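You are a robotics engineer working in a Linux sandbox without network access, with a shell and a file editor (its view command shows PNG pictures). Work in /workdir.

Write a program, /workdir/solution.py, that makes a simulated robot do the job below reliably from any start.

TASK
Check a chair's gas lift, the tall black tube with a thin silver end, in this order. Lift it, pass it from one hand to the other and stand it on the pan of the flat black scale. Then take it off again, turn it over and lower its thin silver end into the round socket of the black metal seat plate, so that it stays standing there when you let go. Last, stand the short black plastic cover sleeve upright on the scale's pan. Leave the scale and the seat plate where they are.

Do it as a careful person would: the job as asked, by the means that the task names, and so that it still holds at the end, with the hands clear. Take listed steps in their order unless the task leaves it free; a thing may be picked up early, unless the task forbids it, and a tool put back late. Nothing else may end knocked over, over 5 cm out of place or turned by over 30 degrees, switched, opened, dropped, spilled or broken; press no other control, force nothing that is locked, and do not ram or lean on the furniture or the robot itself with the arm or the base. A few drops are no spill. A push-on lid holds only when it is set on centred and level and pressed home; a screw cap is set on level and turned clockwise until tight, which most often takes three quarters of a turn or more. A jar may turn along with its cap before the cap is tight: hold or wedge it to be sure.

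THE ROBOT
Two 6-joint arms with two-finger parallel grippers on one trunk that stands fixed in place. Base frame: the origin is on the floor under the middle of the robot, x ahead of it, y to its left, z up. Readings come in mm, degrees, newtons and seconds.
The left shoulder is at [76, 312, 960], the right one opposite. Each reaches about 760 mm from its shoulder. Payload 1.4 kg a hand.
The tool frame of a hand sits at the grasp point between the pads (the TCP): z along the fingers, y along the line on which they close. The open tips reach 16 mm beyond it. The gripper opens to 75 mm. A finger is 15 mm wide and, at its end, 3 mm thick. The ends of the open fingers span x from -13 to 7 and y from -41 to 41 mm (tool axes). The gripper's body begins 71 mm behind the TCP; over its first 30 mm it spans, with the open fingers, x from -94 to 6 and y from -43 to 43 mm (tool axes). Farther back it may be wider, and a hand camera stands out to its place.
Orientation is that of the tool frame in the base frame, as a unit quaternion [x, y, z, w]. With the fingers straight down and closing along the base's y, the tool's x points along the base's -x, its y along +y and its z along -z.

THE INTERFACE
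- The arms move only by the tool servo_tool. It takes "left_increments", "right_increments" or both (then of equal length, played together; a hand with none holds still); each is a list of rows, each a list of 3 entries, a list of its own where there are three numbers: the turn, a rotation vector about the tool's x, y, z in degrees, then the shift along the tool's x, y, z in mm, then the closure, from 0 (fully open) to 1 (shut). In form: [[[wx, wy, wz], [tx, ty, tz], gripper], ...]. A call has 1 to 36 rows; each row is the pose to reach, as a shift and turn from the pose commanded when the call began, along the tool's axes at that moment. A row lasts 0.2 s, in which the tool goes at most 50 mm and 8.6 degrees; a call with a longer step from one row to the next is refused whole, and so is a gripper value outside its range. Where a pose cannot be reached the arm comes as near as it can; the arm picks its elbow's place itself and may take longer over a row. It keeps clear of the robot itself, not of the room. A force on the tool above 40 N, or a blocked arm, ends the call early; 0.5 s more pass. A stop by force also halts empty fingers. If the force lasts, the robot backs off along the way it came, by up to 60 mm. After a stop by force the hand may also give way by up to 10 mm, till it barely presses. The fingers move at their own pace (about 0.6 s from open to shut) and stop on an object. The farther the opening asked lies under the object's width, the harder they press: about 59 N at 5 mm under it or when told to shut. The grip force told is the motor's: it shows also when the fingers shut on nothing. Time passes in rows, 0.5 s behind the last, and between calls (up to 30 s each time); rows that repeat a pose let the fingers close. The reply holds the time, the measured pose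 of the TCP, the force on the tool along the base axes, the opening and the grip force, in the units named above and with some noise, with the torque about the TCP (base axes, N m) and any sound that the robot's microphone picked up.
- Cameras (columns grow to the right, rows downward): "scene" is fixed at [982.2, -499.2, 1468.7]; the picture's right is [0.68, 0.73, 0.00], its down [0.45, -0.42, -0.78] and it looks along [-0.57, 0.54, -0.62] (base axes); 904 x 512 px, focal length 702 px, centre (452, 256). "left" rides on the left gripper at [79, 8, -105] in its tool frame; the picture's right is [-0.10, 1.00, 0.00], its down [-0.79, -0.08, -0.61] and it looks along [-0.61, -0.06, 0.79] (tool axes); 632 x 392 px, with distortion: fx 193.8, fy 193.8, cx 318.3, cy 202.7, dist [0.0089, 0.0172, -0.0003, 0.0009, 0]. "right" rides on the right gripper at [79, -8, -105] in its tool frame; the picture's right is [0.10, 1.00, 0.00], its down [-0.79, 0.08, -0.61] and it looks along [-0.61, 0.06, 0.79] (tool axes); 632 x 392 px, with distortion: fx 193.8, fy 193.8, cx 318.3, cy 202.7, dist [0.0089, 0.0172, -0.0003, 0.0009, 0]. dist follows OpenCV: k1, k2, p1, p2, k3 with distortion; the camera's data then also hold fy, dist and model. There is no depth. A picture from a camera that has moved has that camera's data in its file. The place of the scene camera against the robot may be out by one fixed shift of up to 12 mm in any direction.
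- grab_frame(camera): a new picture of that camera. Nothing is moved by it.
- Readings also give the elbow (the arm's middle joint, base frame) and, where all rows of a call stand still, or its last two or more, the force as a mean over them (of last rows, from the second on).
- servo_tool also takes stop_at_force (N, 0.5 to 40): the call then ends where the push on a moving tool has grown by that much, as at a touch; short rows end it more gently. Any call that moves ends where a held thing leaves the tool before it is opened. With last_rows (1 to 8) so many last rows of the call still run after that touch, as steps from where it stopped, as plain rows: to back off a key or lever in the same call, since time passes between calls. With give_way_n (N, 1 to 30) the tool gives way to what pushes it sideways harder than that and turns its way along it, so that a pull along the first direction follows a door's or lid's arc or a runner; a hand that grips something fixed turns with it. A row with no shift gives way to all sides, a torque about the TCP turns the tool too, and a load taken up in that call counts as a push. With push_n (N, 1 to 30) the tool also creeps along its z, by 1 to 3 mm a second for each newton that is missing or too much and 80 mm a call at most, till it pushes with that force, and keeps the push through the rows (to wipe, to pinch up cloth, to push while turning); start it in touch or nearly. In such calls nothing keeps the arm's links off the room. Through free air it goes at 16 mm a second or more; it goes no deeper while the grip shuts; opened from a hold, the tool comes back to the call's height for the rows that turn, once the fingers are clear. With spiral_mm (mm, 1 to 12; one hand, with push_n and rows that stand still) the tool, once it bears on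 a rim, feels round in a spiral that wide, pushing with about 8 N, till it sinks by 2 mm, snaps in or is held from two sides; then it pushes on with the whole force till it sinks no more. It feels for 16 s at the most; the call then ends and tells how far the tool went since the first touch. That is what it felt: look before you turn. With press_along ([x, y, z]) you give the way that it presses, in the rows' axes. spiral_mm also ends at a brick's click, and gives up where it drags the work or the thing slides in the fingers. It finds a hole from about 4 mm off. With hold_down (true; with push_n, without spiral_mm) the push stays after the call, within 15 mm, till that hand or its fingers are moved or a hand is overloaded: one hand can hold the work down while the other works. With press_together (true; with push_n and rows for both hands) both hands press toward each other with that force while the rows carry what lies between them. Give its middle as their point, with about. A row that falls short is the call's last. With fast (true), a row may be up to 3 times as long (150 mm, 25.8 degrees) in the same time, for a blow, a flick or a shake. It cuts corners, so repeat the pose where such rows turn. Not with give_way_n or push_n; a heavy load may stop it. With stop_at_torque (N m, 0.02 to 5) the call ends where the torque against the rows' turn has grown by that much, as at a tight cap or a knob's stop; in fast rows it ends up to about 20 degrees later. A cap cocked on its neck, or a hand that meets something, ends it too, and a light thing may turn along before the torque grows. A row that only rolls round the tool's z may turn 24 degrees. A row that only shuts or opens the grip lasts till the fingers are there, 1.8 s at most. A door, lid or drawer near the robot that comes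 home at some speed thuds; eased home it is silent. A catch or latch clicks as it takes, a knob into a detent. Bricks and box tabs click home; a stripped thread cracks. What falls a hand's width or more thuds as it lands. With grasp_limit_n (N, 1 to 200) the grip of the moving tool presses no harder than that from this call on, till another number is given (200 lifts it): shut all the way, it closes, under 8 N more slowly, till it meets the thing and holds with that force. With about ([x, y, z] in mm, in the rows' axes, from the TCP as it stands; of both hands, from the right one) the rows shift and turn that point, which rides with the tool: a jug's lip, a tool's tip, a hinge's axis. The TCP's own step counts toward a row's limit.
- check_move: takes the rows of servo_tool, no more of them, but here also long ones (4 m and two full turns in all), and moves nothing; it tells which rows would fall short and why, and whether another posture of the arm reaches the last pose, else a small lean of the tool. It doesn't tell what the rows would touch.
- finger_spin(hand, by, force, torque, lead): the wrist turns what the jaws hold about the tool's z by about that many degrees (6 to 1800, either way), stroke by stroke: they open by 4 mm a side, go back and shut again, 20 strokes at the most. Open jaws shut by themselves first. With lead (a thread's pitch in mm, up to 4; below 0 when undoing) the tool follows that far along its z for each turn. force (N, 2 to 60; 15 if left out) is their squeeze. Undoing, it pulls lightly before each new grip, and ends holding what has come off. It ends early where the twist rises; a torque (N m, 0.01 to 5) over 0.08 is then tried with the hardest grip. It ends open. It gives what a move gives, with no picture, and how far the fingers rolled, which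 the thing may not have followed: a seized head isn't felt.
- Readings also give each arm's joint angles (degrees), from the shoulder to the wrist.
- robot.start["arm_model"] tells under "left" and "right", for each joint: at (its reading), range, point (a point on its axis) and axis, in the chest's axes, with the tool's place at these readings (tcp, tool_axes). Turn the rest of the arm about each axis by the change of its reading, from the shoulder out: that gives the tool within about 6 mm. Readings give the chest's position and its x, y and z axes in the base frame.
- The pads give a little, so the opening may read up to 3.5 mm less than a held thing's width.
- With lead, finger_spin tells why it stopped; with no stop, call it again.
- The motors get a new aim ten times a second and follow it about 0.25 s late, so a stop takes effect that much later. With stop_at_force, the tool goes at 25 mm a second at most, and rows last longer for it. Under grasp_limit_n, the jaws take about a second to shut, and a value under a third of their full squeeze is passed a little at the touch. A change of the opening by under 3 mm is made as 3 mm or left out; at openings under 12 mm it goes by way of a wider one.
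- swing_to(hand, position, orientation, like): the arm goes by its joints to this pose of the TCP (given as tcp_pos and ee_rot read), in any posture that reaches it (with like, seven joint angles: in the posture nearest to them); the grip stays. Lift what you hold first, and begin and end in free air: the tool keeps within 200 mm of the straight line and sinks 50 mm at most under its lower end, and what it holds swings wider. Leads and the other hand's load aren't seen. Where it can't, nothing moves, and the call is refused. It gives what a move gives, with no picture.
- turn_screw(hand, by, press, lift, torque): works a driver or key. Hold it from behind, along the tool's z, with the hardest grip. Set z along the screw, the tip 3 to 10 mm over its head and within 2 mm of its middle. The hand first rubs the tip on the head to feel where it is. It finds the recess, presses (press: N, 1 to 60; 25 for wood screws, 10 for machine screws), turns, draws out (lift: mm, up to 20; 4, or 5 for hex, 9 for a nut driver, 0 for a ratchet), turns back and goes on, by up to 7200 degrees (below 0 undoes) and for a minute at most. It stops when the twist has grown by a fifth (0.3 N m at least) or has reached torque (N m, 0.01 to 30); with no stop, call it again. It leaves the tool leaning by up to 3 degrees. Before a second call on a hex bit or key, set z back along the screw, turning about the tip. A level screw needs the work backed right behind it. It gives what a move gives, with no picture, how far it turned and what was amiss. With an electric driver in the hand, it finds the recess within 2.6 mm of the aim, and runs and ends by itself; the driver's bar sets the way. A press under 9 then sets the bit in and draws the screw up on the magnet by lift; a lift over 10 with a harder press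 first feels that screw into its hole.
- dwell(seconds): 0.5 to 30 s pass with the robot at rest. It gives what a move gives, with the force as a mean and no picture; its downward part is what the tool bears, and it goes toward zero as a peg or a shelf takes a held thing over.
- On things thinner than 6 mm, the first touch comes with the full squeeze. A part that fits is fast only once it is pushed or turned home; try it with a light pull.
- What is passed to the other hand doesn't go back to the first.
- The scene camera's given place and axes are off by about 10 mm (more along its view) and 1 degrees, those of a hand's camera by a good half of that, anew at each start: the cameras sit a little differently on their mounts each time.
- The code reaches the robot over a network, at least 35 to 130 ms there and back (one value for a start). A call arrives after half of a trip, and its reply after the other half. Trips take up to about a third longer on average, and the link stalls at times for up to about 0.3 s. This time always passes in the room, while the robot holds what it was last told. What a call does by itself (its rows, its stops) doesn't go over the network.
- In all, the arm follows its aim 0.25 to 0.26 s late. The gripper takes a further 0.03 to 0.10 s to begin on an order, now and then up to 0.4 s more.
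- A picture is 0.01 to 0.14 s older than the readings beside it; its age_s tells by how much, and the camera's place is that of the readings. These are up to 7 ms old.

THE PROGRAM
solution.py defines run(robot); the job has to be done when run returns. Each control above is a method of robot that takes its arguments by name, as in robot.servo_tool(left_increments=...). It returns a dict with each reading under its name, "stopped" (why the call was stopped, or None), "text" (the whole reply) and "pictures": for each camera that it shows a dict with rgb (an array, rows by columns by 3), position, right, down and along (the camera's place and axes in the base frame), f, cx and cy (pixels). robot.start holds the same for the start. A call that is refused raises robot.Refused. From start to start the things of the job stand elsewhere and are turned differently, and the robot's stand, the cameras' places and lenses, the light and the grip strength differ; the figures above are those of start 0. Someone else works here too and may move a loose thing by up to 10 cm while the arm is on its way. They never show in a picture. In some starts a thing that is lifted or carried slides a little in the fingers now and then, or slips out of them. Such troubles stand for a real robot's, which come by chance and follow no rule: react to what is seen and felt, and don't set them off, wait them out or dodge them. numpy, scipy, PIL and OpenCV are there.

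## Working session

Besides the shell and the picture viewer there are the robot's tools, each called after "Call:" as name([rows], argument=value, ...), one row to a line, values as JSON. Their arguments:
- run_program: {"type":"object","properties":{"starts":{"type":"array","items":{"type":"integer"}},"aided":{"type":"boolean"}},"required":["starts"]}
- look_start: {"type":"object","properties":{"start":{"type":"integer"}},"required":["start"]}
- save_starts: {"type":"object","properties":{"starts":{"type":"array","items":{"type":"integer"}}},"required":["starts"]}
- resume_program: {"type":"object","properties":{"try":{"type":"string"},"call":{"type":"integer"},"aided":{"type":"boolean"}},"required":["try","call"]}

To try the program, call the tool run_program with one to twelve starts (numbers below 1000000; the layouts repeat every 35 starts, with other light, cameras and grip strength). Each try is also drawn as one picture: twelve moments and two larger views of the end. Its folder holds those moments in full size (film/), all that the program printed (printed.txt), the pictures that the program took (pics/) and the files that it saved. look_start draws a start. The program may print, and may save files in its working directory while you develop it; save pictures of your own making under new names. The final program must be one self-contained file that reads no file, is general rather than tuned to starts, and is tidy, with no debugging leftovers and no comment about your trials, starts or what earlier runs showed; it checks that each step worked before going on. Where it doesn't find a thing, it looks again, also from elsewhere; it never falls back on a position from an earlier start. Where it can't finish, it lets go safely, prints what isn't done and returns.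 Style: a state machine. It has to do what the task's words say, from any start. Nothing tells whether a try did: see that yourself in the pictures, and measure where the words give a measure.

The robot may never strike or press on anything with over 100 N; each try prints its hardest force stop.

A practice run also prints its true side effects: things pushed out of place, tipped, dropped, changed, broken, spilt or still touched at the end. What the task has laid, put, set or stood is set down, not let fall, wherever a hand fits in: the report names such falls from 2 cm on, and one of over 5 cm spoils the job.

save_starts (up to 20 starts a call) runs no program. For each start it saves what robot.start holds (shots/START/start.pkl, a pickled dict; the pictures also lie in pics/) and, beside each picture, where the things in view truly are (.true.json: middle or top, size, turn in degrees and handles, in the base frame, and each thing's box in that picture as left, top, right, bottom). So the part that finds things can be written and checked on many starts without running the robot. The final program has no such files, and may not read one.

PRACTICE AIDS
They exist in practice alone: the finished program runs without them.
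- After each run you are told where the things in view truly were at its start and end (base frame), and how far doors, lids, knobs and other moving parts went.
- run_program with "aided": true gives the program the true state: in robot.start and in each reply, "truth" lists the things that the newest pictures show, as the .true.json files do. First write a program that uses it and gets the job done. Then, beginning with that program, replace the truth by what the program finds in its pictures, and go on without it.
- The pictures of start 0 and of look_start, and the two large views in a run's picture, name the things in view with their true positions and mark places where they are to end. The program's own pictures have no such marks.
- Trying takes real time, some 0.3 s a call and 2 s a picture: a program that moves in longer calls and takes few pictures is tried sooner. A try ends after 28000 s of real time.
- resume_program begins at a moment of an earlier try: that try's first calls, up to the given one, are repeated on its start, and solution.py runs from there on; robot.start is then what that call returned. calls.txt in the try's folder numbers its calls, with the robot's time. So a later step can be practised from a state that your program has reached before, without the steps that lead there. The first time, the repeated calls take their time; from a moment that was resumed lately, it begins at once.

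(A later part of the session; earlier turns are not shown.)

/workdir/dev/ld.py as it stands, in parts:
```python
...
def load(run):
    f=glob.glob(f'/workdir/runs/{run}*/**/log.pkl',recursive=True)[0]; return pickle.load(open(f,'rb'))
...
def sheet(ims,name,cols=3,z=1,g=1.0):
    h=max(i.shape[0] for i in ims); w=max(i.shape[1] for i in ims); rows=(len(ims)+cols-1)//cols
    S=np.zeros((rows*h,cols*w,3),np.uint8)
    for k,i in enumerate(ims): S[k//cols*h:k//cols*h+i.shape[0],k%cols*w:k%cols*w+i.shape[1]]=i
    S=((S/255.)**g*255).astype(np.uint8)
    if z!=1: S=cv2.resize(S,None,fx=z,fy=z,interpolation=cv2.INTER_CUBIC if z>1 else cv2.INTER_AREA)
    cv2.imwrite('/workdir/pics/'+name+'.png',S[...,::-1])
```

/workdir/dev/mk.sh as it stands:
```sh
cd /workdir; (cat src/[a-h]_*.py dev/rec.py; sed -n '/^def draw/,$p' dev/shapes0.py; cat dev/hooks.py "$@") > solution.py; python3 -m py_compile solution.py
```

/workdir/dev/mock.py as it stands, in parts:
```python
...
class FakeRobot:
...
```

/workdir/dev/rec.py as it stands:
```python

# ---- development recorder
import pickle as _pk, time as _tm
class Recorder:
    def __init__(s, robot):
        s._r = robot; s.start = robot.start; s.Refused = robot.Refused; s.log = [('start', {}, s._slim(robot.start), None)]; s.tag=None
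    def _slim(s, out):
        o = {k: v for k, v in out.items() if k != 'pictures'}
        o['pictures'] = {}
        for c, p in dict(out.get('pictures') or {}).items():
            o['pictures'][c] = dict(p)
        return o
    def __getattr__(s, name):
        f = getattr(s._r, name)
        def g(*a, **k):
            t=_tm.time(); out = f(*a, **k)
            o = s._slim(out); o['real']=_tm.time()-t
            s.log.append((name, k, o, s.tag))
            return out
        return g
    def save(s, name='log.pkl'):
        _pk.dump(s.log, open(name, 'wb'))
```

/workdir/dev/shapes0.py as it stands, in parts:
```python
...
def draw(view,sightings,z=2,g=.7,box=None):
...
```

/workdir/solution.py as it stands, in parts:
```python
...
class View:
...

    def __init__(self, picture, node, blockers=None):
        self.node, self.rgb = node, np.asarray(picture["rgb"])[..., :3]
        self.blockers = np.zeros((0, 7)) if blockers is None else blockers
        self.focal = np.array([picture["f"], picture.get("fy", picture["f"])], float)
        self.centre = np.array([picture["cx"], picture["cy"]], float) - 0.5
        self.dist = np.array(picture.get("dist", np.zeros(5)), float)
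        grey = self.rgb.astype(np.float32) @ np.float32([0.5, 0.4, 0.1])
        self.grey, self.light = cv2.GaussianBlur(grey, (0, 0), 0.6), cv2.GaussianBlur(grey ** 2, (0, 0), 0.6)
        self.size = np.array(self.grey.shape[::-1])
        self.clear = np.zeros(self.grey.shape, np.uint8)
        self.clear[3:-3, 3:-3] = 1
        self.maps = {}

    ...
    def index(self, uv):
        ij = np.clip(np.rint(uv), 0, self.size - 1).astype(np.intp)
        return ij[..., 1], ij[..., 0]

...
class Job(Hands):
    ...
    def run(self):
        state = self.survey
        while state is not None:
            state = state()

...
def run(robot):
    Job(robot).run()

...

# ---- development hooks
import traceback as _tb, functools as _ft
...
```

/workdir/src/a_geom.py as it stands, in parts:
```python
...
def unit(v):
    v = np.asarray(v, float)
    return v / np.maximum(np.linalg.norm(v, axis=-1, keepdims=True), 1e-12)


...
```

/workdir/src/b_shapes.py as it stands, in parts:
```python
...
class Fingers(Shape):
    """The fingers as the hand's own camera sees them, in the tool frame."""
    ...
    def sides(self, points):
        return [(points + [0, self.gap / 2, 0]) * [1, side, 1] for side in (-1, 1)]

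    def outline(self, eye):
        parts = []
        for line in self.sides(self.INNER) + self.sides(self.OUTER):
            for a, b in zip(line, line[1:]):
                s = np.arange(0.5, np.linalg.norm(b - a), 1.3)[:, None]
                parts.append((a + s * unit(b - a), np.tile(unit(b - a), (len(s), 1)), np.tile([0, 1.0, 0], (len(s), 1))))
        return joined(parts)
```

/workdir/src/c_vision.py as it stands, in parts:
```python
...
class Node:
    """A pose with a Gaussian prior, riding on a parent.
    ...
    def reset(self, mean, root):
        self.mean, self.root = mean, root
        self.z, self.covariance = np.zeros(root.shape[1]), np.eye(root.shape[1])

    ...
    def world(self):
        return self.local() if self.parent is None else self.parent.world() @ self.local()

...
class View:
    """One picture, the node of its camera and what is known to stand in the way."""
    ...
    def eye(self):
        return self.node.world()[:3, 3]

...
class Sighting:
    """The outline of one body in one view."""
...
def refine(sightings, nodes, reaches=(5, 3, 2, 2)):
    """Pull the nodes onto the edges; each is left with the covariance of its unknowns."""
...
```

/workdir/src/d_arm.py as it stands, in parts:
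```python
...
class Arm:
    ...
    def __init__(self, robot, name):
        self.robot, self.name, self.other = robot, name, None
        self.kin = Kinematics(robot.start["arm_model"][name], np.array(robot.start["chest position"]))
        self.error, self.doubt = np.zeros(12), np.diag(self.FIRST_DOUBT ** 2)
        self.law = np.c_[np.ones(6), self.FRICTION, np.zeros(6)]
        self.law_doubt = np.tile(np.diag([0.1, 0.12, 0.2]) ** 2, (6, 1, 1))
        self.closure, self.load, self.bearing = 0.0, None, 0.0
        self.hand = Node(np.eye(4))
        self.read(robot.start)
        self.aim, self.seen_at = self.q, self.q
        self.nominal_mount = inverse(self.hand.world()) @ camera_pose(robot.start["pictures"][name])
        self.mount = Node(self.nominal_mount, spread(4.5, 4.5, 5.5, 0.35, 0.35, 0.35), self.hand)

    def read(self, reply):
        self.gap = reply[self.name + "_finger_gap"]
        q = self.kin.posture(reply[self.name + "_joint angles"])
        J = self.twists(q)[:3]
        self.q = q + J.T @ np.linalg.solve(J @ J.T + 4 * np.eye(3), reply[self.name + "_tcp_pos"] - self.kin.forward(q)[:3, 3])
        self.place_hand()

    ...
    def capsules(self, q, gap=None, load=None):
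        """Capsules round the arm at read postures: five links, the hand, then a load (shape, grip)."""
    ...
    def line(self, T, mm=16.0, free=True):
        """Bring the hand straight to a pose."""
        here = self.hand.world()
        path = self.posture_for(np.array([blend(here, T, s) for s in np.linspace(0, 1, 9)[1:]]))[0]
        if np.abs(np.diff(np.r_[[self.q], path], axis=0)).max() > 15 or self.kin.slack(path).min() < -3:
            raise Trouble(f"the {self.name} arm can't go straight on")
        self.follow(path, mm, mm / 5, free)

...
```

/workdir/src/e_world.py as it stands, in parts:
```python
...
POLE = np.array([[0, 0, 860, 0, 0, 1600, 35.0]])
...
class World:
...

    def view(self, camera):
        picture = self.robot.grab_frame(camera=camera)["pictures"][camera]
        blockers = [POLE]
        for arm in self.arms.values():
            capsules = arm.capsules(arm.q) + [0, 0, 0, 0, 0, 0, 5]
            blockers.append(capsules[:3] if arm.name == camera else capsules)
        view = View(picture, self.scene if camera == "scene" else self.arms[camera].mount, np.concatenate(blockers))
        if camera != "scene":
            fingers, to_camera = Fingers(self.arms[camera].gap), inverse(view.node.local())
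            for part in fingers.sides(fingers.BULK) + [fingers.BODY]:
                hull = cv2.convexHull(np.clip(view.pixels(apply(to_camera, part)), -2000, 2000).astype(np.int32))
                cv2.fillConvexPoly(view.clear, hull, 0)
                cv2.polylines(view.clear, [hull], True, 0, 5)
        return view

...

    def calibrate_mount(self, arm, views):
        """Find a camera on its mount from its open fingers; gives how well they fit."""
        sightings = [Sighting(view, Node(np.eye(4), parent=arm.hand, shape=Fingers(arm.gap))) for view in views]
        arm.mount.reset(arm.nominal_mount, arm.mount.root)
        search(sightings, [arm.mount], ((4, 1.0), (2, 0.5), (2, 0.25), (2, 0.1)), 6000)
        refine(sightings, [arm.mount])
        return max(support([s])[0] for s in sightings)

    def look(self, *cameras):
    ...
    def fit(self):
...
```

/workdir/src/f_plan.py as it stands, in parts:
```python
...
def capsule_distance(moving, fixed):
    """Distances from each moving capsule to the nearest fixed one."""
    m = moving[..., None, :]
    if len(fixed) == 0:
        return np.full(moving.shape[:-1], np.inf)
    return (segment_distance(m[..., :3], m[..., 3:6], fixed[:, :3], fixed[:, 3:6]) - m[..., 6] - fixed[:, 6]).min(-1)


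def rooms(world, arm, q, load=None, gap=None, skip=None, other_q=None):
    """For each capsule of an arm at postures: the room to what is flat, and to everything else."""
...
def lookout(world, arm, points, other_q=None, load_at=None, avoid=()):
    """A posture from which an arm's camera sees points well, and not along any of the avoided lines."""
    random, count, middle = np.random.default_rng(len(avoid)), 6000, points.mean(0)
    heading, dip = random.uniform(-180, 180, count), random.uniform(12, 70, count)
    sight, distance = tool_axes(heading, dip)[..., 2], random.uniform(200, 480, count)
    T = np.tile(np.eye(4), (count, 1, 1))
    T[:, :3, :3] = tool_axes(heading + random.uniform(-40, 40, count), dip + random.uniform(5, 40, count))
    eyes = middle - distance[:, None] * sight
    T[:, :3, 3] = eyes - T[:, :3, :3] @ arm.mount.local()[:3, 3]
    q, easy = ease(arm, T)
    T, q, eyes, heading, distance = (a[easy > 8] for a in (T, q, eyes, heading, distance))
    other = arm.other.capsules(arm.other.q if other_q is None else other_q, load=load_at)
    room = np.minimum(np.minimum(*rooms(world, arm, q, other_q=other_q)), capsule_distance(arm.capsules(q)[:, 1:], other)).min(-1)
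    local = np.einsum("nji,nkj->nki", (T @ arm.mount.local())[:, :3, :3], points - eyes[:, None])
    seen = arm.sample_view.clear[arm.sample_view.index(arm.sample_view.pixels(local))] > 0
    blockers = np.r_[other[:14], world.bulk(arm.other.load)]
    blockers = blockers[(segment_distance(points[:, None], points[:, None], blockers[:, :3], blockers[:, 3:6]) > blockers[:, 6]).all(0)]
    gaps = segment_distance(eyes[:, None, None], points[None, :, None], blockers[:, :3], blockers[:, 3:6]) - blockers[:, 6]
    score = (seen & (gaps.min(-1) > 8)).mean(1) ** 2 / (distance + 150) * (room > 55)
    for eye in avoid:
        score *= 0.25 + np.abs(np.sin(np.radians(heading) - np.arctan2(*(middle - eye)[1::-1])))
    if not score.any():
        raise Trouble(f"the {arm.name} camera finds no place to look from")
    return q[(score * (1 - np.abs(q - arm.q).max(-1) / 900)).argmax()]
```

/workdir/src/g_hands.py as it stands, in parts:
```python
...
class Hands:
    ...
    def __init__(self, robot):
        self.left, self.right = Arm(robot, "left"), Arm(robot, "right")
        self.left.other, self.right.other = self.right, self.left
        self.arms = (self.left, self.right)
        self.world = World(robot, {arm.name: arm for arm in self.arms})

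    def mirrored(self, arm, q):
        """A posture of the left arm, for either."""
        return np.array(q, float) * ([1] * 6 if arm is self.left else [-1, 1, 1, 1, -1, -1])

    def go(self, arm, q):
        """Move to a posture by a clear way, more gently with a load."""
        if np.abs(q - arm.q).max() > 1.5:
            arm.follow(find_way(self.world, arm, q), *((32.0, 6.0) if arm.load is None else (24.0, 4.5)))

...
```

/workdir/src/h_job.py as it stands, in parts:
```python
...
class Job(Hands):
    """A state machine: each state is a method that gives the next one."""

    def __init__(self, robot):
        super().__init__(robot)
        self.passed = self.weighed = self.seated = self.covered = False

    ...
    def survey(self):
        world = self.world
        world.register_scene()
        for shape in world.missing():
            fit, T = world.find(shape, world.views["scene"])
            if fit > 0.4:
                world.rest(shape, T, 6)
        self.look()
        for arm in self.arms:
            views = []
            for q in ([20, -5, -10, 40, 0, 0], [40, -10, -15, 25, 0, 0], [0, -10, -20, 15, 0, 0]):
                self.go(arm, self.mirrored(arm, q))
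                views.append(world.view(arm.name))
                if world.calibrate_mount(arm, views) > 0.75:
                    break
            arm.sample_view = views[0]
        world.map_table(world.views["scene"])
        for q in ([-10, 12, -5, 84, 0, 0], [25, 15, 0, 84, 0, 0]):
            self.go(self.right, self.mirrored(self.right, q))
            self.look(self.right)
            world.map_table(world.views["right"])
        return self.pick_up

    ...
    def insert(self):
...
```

View /workdir/runs/007_start5/v054.jpg

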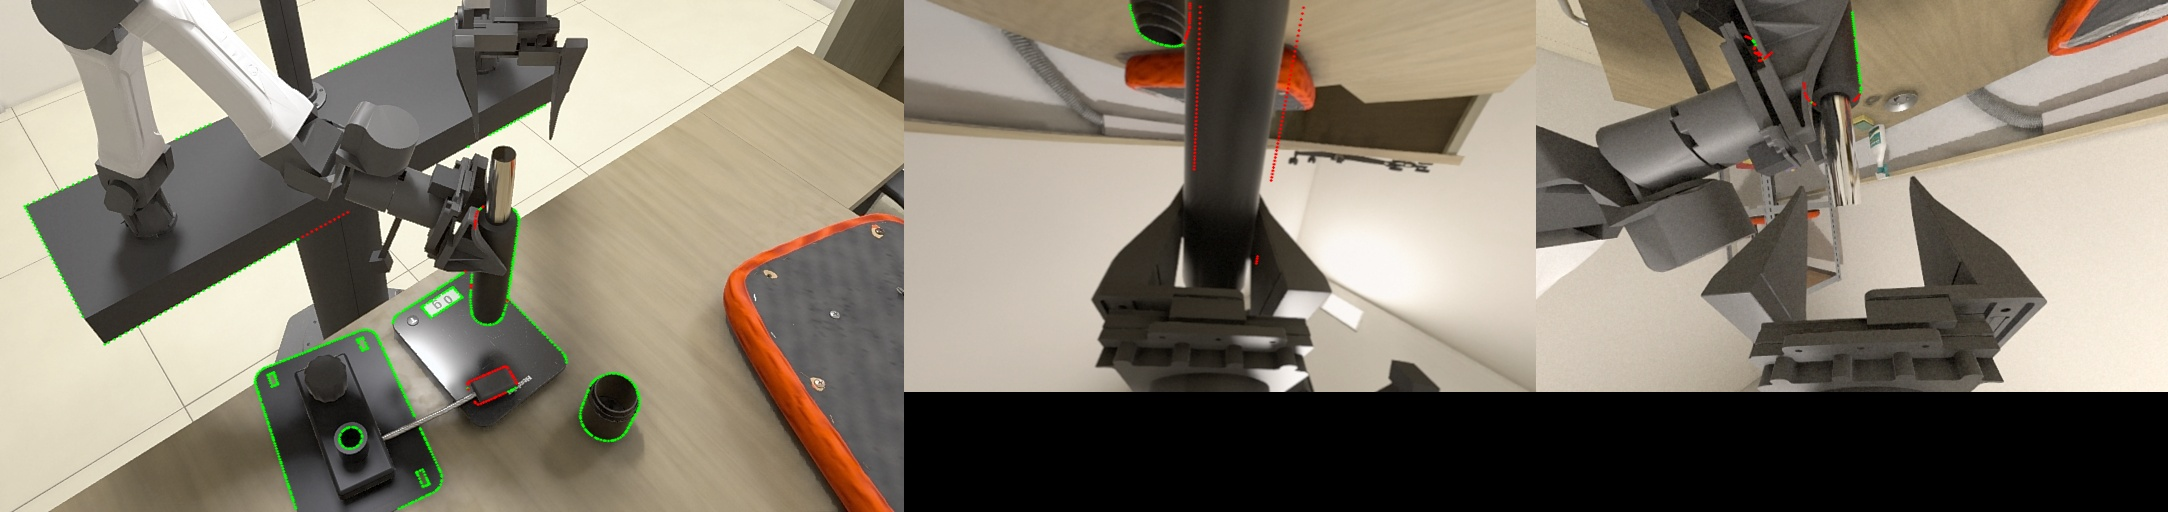

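```bash
cd /workdir; cat dev/base.py dev/ld.py dev/mock.py; sed -n '/^def draw/,$p' dev/shapes0.py; cat runs/007_start5/calls.txt | head -20 | cut -c1-150
```

```text
from ld import *
import json,time
for f in ['src/a_geom.py','src/b_shapes.py','src/c_vision.py']: exec(open('/workdir/'+f).read())
_s=open('/workdir/dev/shapes0.py').read(); exec(_s[_s.index('NAMES='):])
SH=dict(lift=Lift(),cover=Cover(),scale=Scale(),plate=Plate())
def start(st): return pickle.load(open(f'/workdir/shots/{st}/start.pkl','rb'))
def armcaps(d):
    caps=[]
    for h in('left','right'):
        k=Kinematics(d['arm_model'][h],np.array(d['chest position'])); a,b,c,w,_,T=k.chain(k.posture(d[h+'_joint angles']))
        caps+=[[*a-[0,0,80],*a,50],[*a,*b,45],[*b,*c,50],[*c,*w,60],[*w,*T[:3,3],70]]
    return np.array(caps+[[0,0,900,0,0,1500,35]])
import pickle,glob,numpy as np,cv2
np.set_printoptions(precision=2,suppress=True,linewidth=170)
def load(run):
    f=glob.glob(f'/workdir/runs/{run}*/**/log.pkl',recursive=True)[0]; return pickle.load(open(f,'rb'))
def pics(log): return [(i,c,p) for i,(n,k,o,t) in enumerate(log) for c,p in o['pictures'].items()]
def sheet(ims,name,cols=3,z=1,g=1.0):
    h=max(i.shape[0] for i in ims); w=max(i.shape[1] for i in ims); rows=(len(ims)+cols-1)//cols
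    S=np.zeros((rows*h,cols*w,3),np.uint8)
    for k,i in enumerate(ims): S[k//cols*h:k//cols*h+i.shape[0],k%cols*w:k%cols*w+i.shape[1]]=i
    S=((S/255.)**g*255).astype(np.uint8)
    if z!=1: S=cv2.resize(S,None,fx=z,fy=z,interpolation=cv2.INTER_CUBIC if z>1 else cv2.INTER_AREA)
    cv2.imwrite('/workdir/pics/'+name+'.png',S[...,::-1])
from base import *
for f in sorted(glob.glob('/workdir/src/[d-h]_*.py')): exec(open(f).read())
class FakeRobot:
    def __init__(s,st): s.start=start(st)
def mock(st):
    J=Job(FakeRobot(st)); W=J.world; T=truth(st)
    for k in T: W.rest(SH[k],T[k],.5)
    for a in J.arms: a.q=a.aim=J.mirrored(a,J.PARKED); a.place_hand()
    return J,W,J.left,J.right
def draw(view,sightings,z=2,g=.7,box=None):
    a=cv2.resize(((view.rgb/255.)**g*255).astype(np.uint8),None,fx=z,fy=z,interpolation=cv2.INTER_CUBIC)
    for s in sightings:
        if s.view is view:
            s.measure(2)
            for u,e,c in zip(s.uv,s.edge,s.clarity):
                ok=np.linalg.norm(u-e)<1 and c>.25
                cv2.circle(a,tuple(((u+.5)*z*16-8).astype(int)),12,(0,255,0) if ok else (255,0,0),-1,cv2.LINE_AA,4)
    return a if box is None else a[box[1]*z:box[3]*z,box[0]*z:box[2]*z]
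1 0.1 s grab_frame
2 2.9 s grab_frame
3 7.6 s servo_tool
4 7.6 s grab_frame
5 12.5 s servo_tool
6 12.5 s grab_frame
7 15.4 s servo_tool
8 15.5 s grab_frame
9 19.0 s servo_tool
10 19.0 s grab_frame
11 25.0 s servo_tool
12 25.0 s grab_frame
13 25.1 s grab_frame
14 28.2 s servo_tool
15 28.3 s grab_frame
16 28.3 s grab_frame
17 33.1 s servo_tool
18 33.1 s grab_frame
19 33.2 s grab_frame
20 36.7 s servo_tool
```

```bash
cd /workdir/dev; cat > cal1.py <<'E'
from mock import *
import sys
log=load(sys.argv[1])
class R:
    start=log[0][2]
    def grab_frame(s,camera): return s.next
r=R(); J=Job(r); W=J.world; a=J.right
ims=[]
for i in map(int,sys.argv[2:]):
    a.read(log[i-1][2]); r.next=log[i][2]; v=W.view('right')
    p=log[i][2]['pictures']['right']; print({k:p[k] for k in ('f','fy','cx','cy','dist')})
    a.mount.reset(a.nominal_mount,a.mount.root)
    s=[Sighting(v,Node(np.eye(4),parent=a.hand,shape=Fingers(a.gap)))]
    ims.append(draw(v,s,z=2,box=(120,150,520,392)))
    print(W.calibrate_mount(a,[v]),a.mount.root@a.mount.z)
    ims.append(draw(v,s,z=2,box=(120,150,520,392)))
sheet(ims,'cal',2)
E
python3 cal1.py 007 6 10
```

```text
{'f': 193.8, 'fy': 193.8, 'cx': 318.3, 'cy': 202.7, 'dist': array([ 0.01,  0.02, -0.  ,  0.  ,  0.  ])}
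0.24190286751706291 [-1.79 -4.23 -0.76  0.04 -0.01  0.09]
{'f': 193.8, 'fy': 193.8, 'cx': 318.3, 'cy': 202.7, 'dist': array([ 0.01,  0.02, -0.  ,  0.  ,  0.  ])}
0.9791779494133992 [ 5.59  1.91 -2.19  0.28 -0.04 -0.3 ]
```

View /workdir/pics/cal.png

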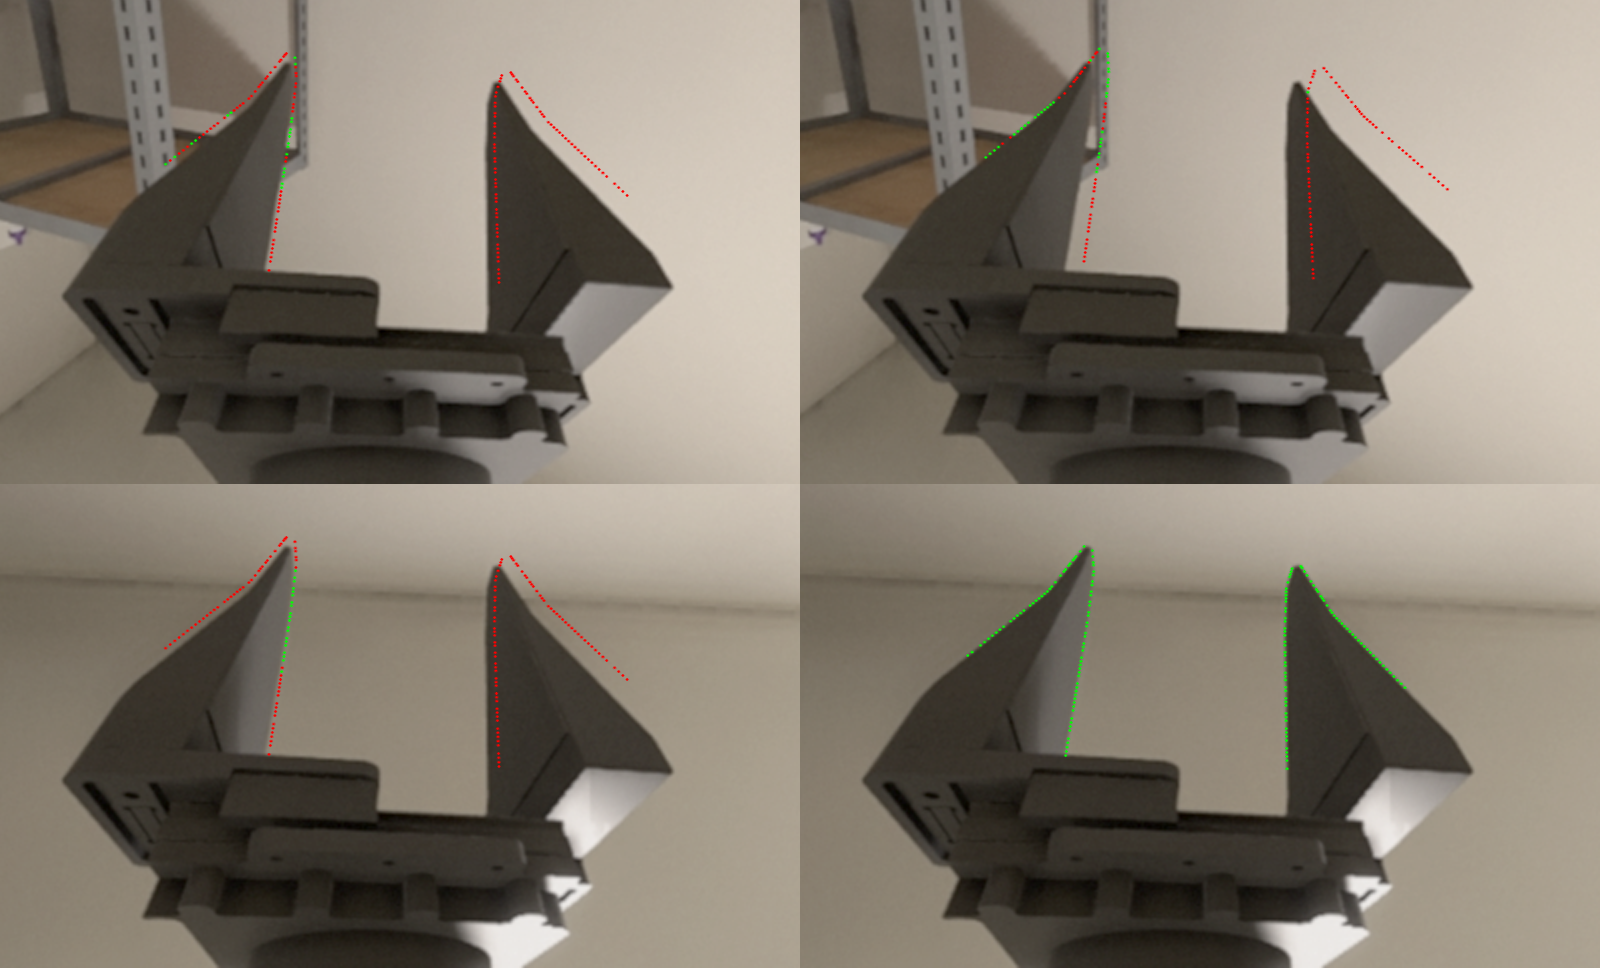

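```bash
cd /workdir; cat > dev/replay.py <<'E'
"""replay(run): runs the current sources against the logged replies; returns the job at the point of divergence/end"""
from base import *
import sys,os,traceback
class End(Exception): pass
class Replay:
    class Refused(Exception): pass
    def __init__(s,log,stop=None): s.all=log; s.start=log[0][2]; s.log=[log[0]]; s.stop=stop or len(log)
    def __getattr__(s,name):
        def g(**k):
            i=len(s.log)
            if i>=min(len(s.all),s.stop): raise End(f'end at {i}')
            if s.all[i][0]!=name or (name=='grab_frame' and s.all[i][1]!=k): raise End(f'diverged at {i}: {name} vs {s.all[i][0]}')
            s.log.append(s.all[i]); return s.all[i][2]
        return g
def replay(run,stop=None,own=True,hooks=False):
    d=glob.glob(f'/workdir/runs/{run}*')[0]
    src=open(d+'/solution.py').read() if own else open('/workdir/solution.py').read()
    if not hooks: src=src[:src.index('# ---- development hooks')]
    G={}; os.makedirs('/tmp/rp',exist_ok=True); os.chdir('/tmp/rp'); open('/tmp/rp/sol.py','w').write(src); exec(compile(src,'/tmp/rp/sol.py','exec'),G)
    r=Replay(load(run),stop); J=G['Job'](r); loc=[]
    try: J.run()
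    except Exception as e:
        print('replay:',repr(e)); loc=[f.f_locals for f,_ in traceback.walk_tb(e.__traceback__)]
    return J,G,loc
E
cd dev; cat > t1.py <<'E'
from replay import *
J,G,loc=replay('007')
l=loc[-1]
print(len(l['q']), (l['room']>55).sum(), l['room'].max(), l['seen'].mean(), (l['gaps'].min(-1)>8).mean())
print(l['blockers'].round())
print(l['gaps'].min(1).max(0).round())
E
python3 t1.py
```

```text
replay: Trouble('the left camera finds no place to look from')
1549 0 53.44626568629393 0.9278566817301485 0.6772111039380245
[[  76. -288.  890.   76. -288.  960.   45.]
 [  76. -288.  960.  170. -216. 1196.   45.]
 [ 211. -185. 1199.  280. -133.  985.   42.]
 [ 280. -133.  985.  336.  -91.  961.   36.]
 [ 336.  -91.  961.  347.  -82. 1003.   33.]
 [ 469.  -12.  860.  429.  -56.  879.    6.]
 [ 435.   29.  860.  385.   -2.  879.    6.]
 [ 470.  -11.  867.  437.  -49.  931.    7.]
 [ 436.   30.  867.  393.    4.  931.    7.]
 [ 404.  -74.  900.  362.  -24.  900.   18.]
 [ 412.  -67.  933.  370.  -17.  933.   18.]
 [ 420.  -61.  965.  379.  -10.  965.   18.]
 [ 372.  -59.  941.  339.  -86.  955.   33.]
 [ 340.  -85.  929.  349.  -88.  819.    7.]
 [ 373. -221.  753.  373. -221.  760.   35.]
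 [ 467. -242.  750.  467. -242.  760.   27.]
 [ 483. -264.  729.  356. -236.  729.   22.]
 [ 491. -229.  729.  364. -200.  729.   22.]
 [ 475. -208.  731.  505.  -76.  745.    8.]
 [ 513.  -70.  748.  524.  -24.  752.   11.]
 [ 500.  -67.  748.  510.  -21.  752.   11.]
 [ 633.   58.  741.  633.   58.  766.   39.]]
[427. 423. 209. 144. 147.  23.  23.  25.  25.  76.  88. 109.  97. 126. 201. 219. 230. 194.  91.  73.  60. 156.]
```

```bash
cd /workdir; python3 - <<'E'
import re
def sub(f,a,b,n=1):
    s=open(f).read(); assert s.count(a)>=1,(f,a); open(f,'w').write(s.replace(a,b) if n==0 else s.replace(a,b,n))
sub('src/f_plan.py','''    room = np.minimum(np.minimum(*rooms(world, arm, q, other_q=other_q)), capsule_distance(arm.capsules(q)[:, 1:], other)).min(-1)
''','''    below, room = rooms(world, arm, q, other_q=other_q)
    room = np.min([below - 30, room, capsule_distance(arm.capsules(q)[:, 1:], other) - 25], axis=(0, 2))
''')
sub('src/f_plan.py','(room > 55)','(room > 32)')
sub('src/b_shapes.py','''        for line in self.sides(self.INNER) + self.sides(self.OUTER):
            for a, b in zip(line, line[1:]):
                s = np.arange(0.5, np.linalg.norm(b - a), 1.3)[:, None]
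                parts.append((a + s * unit(b - a), np.tile(unit(b - a), (len(s), 1)), np.tile([0, 1.0, 0], (len(s), 1))))
''','''        for line, side in zip(self.sides(self.INNER) + self.sides(self.OUTER), (1.0, -1.0, -1.0, 1.0)):
            for a, b in zip(line, line[1:]):
                s = np.arange(0.5, np.linalg.norm(b - a), 1.3)[:, None]
                parts.append((a + s * unit(b - a), np.tile(unit(b - a), (len(s), 1)), np.tile([0, side, 0], (len(s), 1))))
''')
sub('src/e_world.py','''    def view(self, camera):
        picture = self.robot.grab_frame(camera=camera)["pictures"][camera]
        blockers = [POLE]''','''    def view(self, camera, picture=None):
        """A picture, new unless one is given, with what the robot itself hides of it."""
        picture = picture or self.robot.grab_frame(camera=camera)["pictures"][camera]
        blockers = [POLE]''')
sub('src/e_world.py','''    def calibrate_mount(self, arm, views):
        """Find a camera on its mount from its open fingers; gives how well they fit."""
        sightings = [Sighting(view, Node(np.eye(4), parent=arm.hand, shape=Fingers(arm.gap))) for view in views]
''','''    def calibrate_mount(self, arm, pictures):
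        """Find a camera on its mount from its open fingers; gives how well they fit."""
        fingers = Node(np.eye(4), parent=arm.hand, shape=Fingers(arm.gap))
        sightings = [Sighting(View(picture, arm.mount), fingers) for picture in pictures]
''')
sub('src/e_world.py','''        refine(sightings, [arm.mount])
''','''        refine(sightings, [arm.mount])
        arm.sample_view = self.view(arm.name, pictures[-1])
''')
sub('src/h_job.py','''            views = []
''','''            pictures = [self.robot.start["pictures"][arm.name]]
''')
sub('src/h_job.py','''                views.append(world.view(arm.name))
                if world.calibrate_mount(arm, views) > 0.75:
                    break
            arm.sample_view = views[0]
''','''                pictures.append(self.robot.grab_frame(camera=arm.name)["pictures"][arm.name])
                if world.calibrate_mount(arm, pictures) > 0.8:
                    break
''')
sub('src/g_hands.py','''        self.left, self.right = Arm''','''        self.robot = robot
        self.left, self.right = Arm''')
sub('src/d_arm.py','''        self.closure, self.load, self.bearing = 0.0, None, 0.0
''','''        self.closure, self.load, self.bearing, self.sample_view = 0.0, None, 0.0, None
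''')
E
cat > dev/sub.py <<'E'
def sub(f,a,b,n=1):
    f='/workdir/src/'+f if '/' not in f else f
    s=open(f).read(); assert s.count(a)>=1,(f,a); open(f,'w').write(s.replace(a,b) if n==0 else s.replace(a,b,n))
E
cd dev; cat > t2.py <<'E'
from mock import *
out=[]
for st in range(35):
    J=Job(FakeRobot(st))
    for a in J.arms: out.append(J.world.calibrate_mount(a,[J.robot.start['pictures'][a.name]]))
print(np.array(out).reshape(-1,2).T)
log=load('007'); 
class R: start=log[0][2]
J=Job(R())
for i in (6,8,10): print(J.world.calibrate_mount(J.right,[log[i][2]['pictures']['right']]),J.right.mount.root@J.right.mount.z)
print(J.world.calibrate_mount(J.right,[log[i][2]['pictures']['right'] for i in (0,6)]),J.right.mount.root@J.right.mount.z)
print(J.world.calibrate_mount(J.right,[log[i][2]['pictures']['right'] for i in (0,)]),J.right.mount.root@J.right.mount.z)
E
python3 t2.py; sh mk.sh
```

```text
[[0.97 0.96 0.98 0.98 0.97 0.98 0.92 0.97 0.95 0.97 0.96 0.98 0.98 0.96 0.97 0.76 0.94 0.95 0.98 0.95 0.95 0.96 0.97 0.96 0.96 0.9  0.95 0.94 0.95 0.96 0.95 0.98 0.97
  0.95 0.99]
 [0.95 0.9  0.91 0.92 0.74 0.86 0.5  0.84 0.93 0.9  0.89 0.86 0.9  0.87 0.93 0.77 0.79 0.93 0.94 0.89 0.95 0.94 0.94 0.84 0.78 0.94 0.93 0.84 0.89 0.95 0.9  0.92 0.86
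  0.89 0.87]]
0.9265612098138227 [ 5.54  1.87 -2.24  0.29  0.   -0.32]
0.9680728049555926 [ 5.53  1.94 -2.26  0.3  -0.01 -0.31]
0.9795099077256525 [ 5.6   1.92 -2.2   0.29 -0.04 -0.3 ]
0.92467681052264 [ 5.5   1.94 -2.35  0.33  0.03 -0.32]
0.8615198758457726 [ 5.46  2.19 -2.47  0.33  0.08 -0.22]
```

```bash
cd /workdir; python3 - <<'E'
import sys; sys.path.insert(0,'dev')
from sub import sub
sub('h_job.py','''            pictures = [self.robot.start["pictures"][arm.name]]
            for q in ([20, -5, -10, 40, 0, 0], [40, -10, -15, 25, 0, 0], [0, -10, -20, 15, 0, 0]):
                self.go(arm, self.mirrored(arm, q))
                pictures.append(self.robot.grab_frame(camera=arm.name)["pictures"][arm.name])
                if world.calibrate_mount(arm, pictures) > 0.8:
                    break
''','''            pictures, postures = [self.robot.start["pictures"][arm.name]], list(self.AGAINST_THE_ROOM)
            while world.calibrate_mount(arm, pictures) < 0.88 and postures:
                self.go(arm, self.mirrored(arm, postures.pop()))
                pictures.append(self.robot.grab_frame(camera=arm.name)["pictures"][arm.name])
''')
sub('h_job.py','''    def __init__(self, robot):
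        super''','''    AGAINST_THE_ROOM = ([0, -10, -20, 15, 0, 0], [40, -10, -15, 25, 0, 0], [20, -5, -10, 40, 0, 0])

    def __init__(self, robot):
        super''')
E
sh dev/mk.sh
```

```text
(no output)
```

Call:
run_program(starts=[5], aided=true)

```text
start 5: the program ran to its end; ended at 282 s after 193 calls; force stops 0; side effects: none; picture: runs/008_start5/film.png
truly, at the start (base frame, mm): gas lift middle [463.0, 122.0, 860.0], turned -154.0 degrees; parts scale pan top [458.0, -10.0, 733.0], turned -90.0 degrees; gas lift socket top [468.0, -242.0, 746.0], turned 77.0 degrees; gas lift cover middle [633.0, 58.0, 746.0], turned 64.0 degrees; tilt tension knob middle [373.0, -221.0, 764.0], turned to 0.0 degrees (shut 0.0, open 720.0); parts scale tare button middle [354.0, -65.0, 734.0], slid to -0.0 (shut 0.0, open 2.0); seat plate middle [424.0, -232.0, 746.0], turned 77.0 degrees; parts scale middle [440.0, -10.0, 724.0], turned -90.0 degrees; height lever middle [508.0, -65.0, 746.0], turned to -0.0 degrees (shut 0.0, open 6.0); inner sleeve of the cover middle [633.0, 58.0, 762.0], slid to -0.0 (shut 0.0, open 46.0)
truly, at the end (base frame, mm): gas lift middle [469.0, -242.0, 890.0], turned -123.0 degrees; parts scale pan top [458.0, -10.0, 733.0], turned -90.0 degrees; gas lift socket top [469.0, -242.0, 746.0], turned 78.0 degrees; gas lift cover middle [429.0, -13.0, 764.0], turned 48.0 degrees; tilt tension knob middle [374.0, -221.0, 764.0], turned to 0.0 degrees (shut 0.0, open 720.0); seat plate middle [425.0, -232.0, 746.0], turned 78.0 degrees
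truly, parts that move: tilt tension knob turns from 0 (shut) to 720 (open) degrees: 0 at the start, 0 to 0 on the way, 0 at the end; parts scale tare button slides from 0 (shut) to 2 (open) mm: -0 at the start, -0 to -0 on the way, -0 at the end; height lever turns from 0 (shut) to 6 (open) degrees: -0 at the start, -0 to -0 on the way, -0 at the end; inner sleeve of the cover slides from 0 (shut) to 46 (open) mm: -0 at the start, -0 to -0 on the way, -0 at the end; middle sleeve of the cover slides from 0 (shut) to 46 (open) mm: -0 at the start, -0 to -0 on the way, -0 at the end; driver bit turns from 0 (shut) to 360 (open) degrees: -0 at the start, -0 to -0 on the way, -0 at the end; pack release turns from 0 (shut) to 12 (open) degrees: -0 at the start, -0 to -0 on the way, -0 at the end; driver trigger slides from 0 (shut) to 7 (open) mm: -0 at the start, -0 to -0 on the way, -0 at the end
grip left 1.0 67.2
  173 line left [6.1 0.5 3.4][-0.0 0.8 -0.0]
  find gas lift 0.34 [419.6 -291.4 715.0][0.0 0.0 1.0]
  L175 sl se:88(294)/85(40) sc:97(138)/90(71) ga:40(124)/0(0) co:77(38)/97(62) | [468.5 -242.7 891.0] tilt 180.0 err [-0.5 -0.7 1.0] 180 tip [-0.3 -0.2 31.0] | [631.8 59.0 774.0] tilt 0.7 err [-0.2 -1.0 1.0] 1 s 33.7 dip 44.5 dep 4.7 0.4s
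  176 go left [-40.4 30.0 28.3 -17.0 0.4 -1.1] [-6.3 1.2 -1.3][0.1 -0.8 -0.0]
  find gas lift 0.35 [489.3 -306.8 715.0][0.0 0.0 1.0]
  L178 sl se:83(297)/79(208) sc:96(77)/87(149) ga:40(124)/0(0) co:74(43)/65(60) | [468.5 -242.7 891.0] tilt 180.0 err [-0.5 -0.7 1.0] 180 tip [-0.2 -0.1 31.0] | [429.7 -5.7 812.5] tilt 1.3 err [-0.3 -0.7 0.5] 1 s 33.7 dip 44.5 dep 4.7 0.5s
  179 line left [0.4 0.1 -0.8][-0.0 0.1 0.2]
  find gas lift 0.34 [489.3 -306.8 715.0][0.0 0.0 1.0]
  L181 sl se:83(292)/65(179) sc:96(78)/71(169) ga:39(126)/0(0) co:46(50)/49(62) | [468.5 -242.7 891.0] tilt 180.0 err [-0.5 -0.7 1.0] 180 tip [-0.2 -0.1 31.0] | [430.3 -8.3 778.5] tilt 0.3 err [-0.7 -0.3 -0.5] 1 s 33.8 dip 44.4 dep 4.6 0.5s
  182 shake left [3.4 -0.9 -1.0][-0.2 0.3 0.1]
  183 line left [-1.6 -1.6 -0.8][0.4 -0.3 -0.1]
  185 shake left [-1.3 0.2 0.1][0.1 0.1 -0.1]
  find gas lift 0.34 [419.6 -291.5 715.0][0.0 0.0 1.0]
  L187 sl se:83(299)/55(181) sc:93(73)/69(191) ga:40(124)/0(0) co:45(47)/47(62) | [468.4 -242.7 891.0] tilt 180.0 err [-0.6 -0.7 1.0] 180 tip [-0.2 -0.2 31.0] | [428.9 -13.3 764.5] tilt 0.5 err [-0.1 -0.3 -0.5] 0 s 33.8 dip 44.4 dep 4.8 0.5s
  188 grip left 0.0 75.0
  189 line left [-1.1 -0.6 2.2][0.0 -0.3 0.0]
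  find gas lift 0.34 [489.3 -306.9 715.0][0.0 0.0 1.0]
  find cover sleeve 0.39 [427.8 -14.4 733.0][0.0 0.0 1.0]
  L191 sl se:84(298)/75(195) sc:97(109)/85(162) ga:40(123)/0(0) co:50(85)/56(135) | [468.4 -242.7 891.0] tilt 180.0 err [-0.6 -0.7 1.0] 180 tip [-0.3 -0.2 31.0] 0.4s
  192 go left [25.0 -5.0 5.0 80.0 0.0 0.0] [0.1 -3.0 -1.5][0.2 -0.1 0.2]
  find gas lift 0.35 [489.4 -306.8 715.0][0.0 0.0 1.0]
  L193 s se:84(294) sc:97(131) ga:40(124) co:61(87) | [468.4 -242.7 891.0] tilt 180.0 err [-0.6 -0.7 1.0] 180 tip [-0.3 -0.2 31.0] 0.2s
left law [10.0 10.5 10.1 10.1 9.9 10.0 2.3 7.0 4.0 3.6 3.5 3.0 5.6 -1.3 0.2 1.2 -0.9 3.6] err [0.6 0.8 -0.1 1.2 0.6 0.8 -1.3 1.1 3.4 0.2 0.7 -0.1]
right law [10.0 11.1 9.1 9.8 9.5 10.0 1.5 5.9 3.9 4.5 4.8 3.5 -0.9 1.6 -5.5 4.5 -0.8 -0.6] err [-0.9 -1.6 1.4 -1.5 2.4 0.9 -1.0 -1.2 -1.6 0.1 -0.0 0.2]













































 done [True, True, True, False]
```

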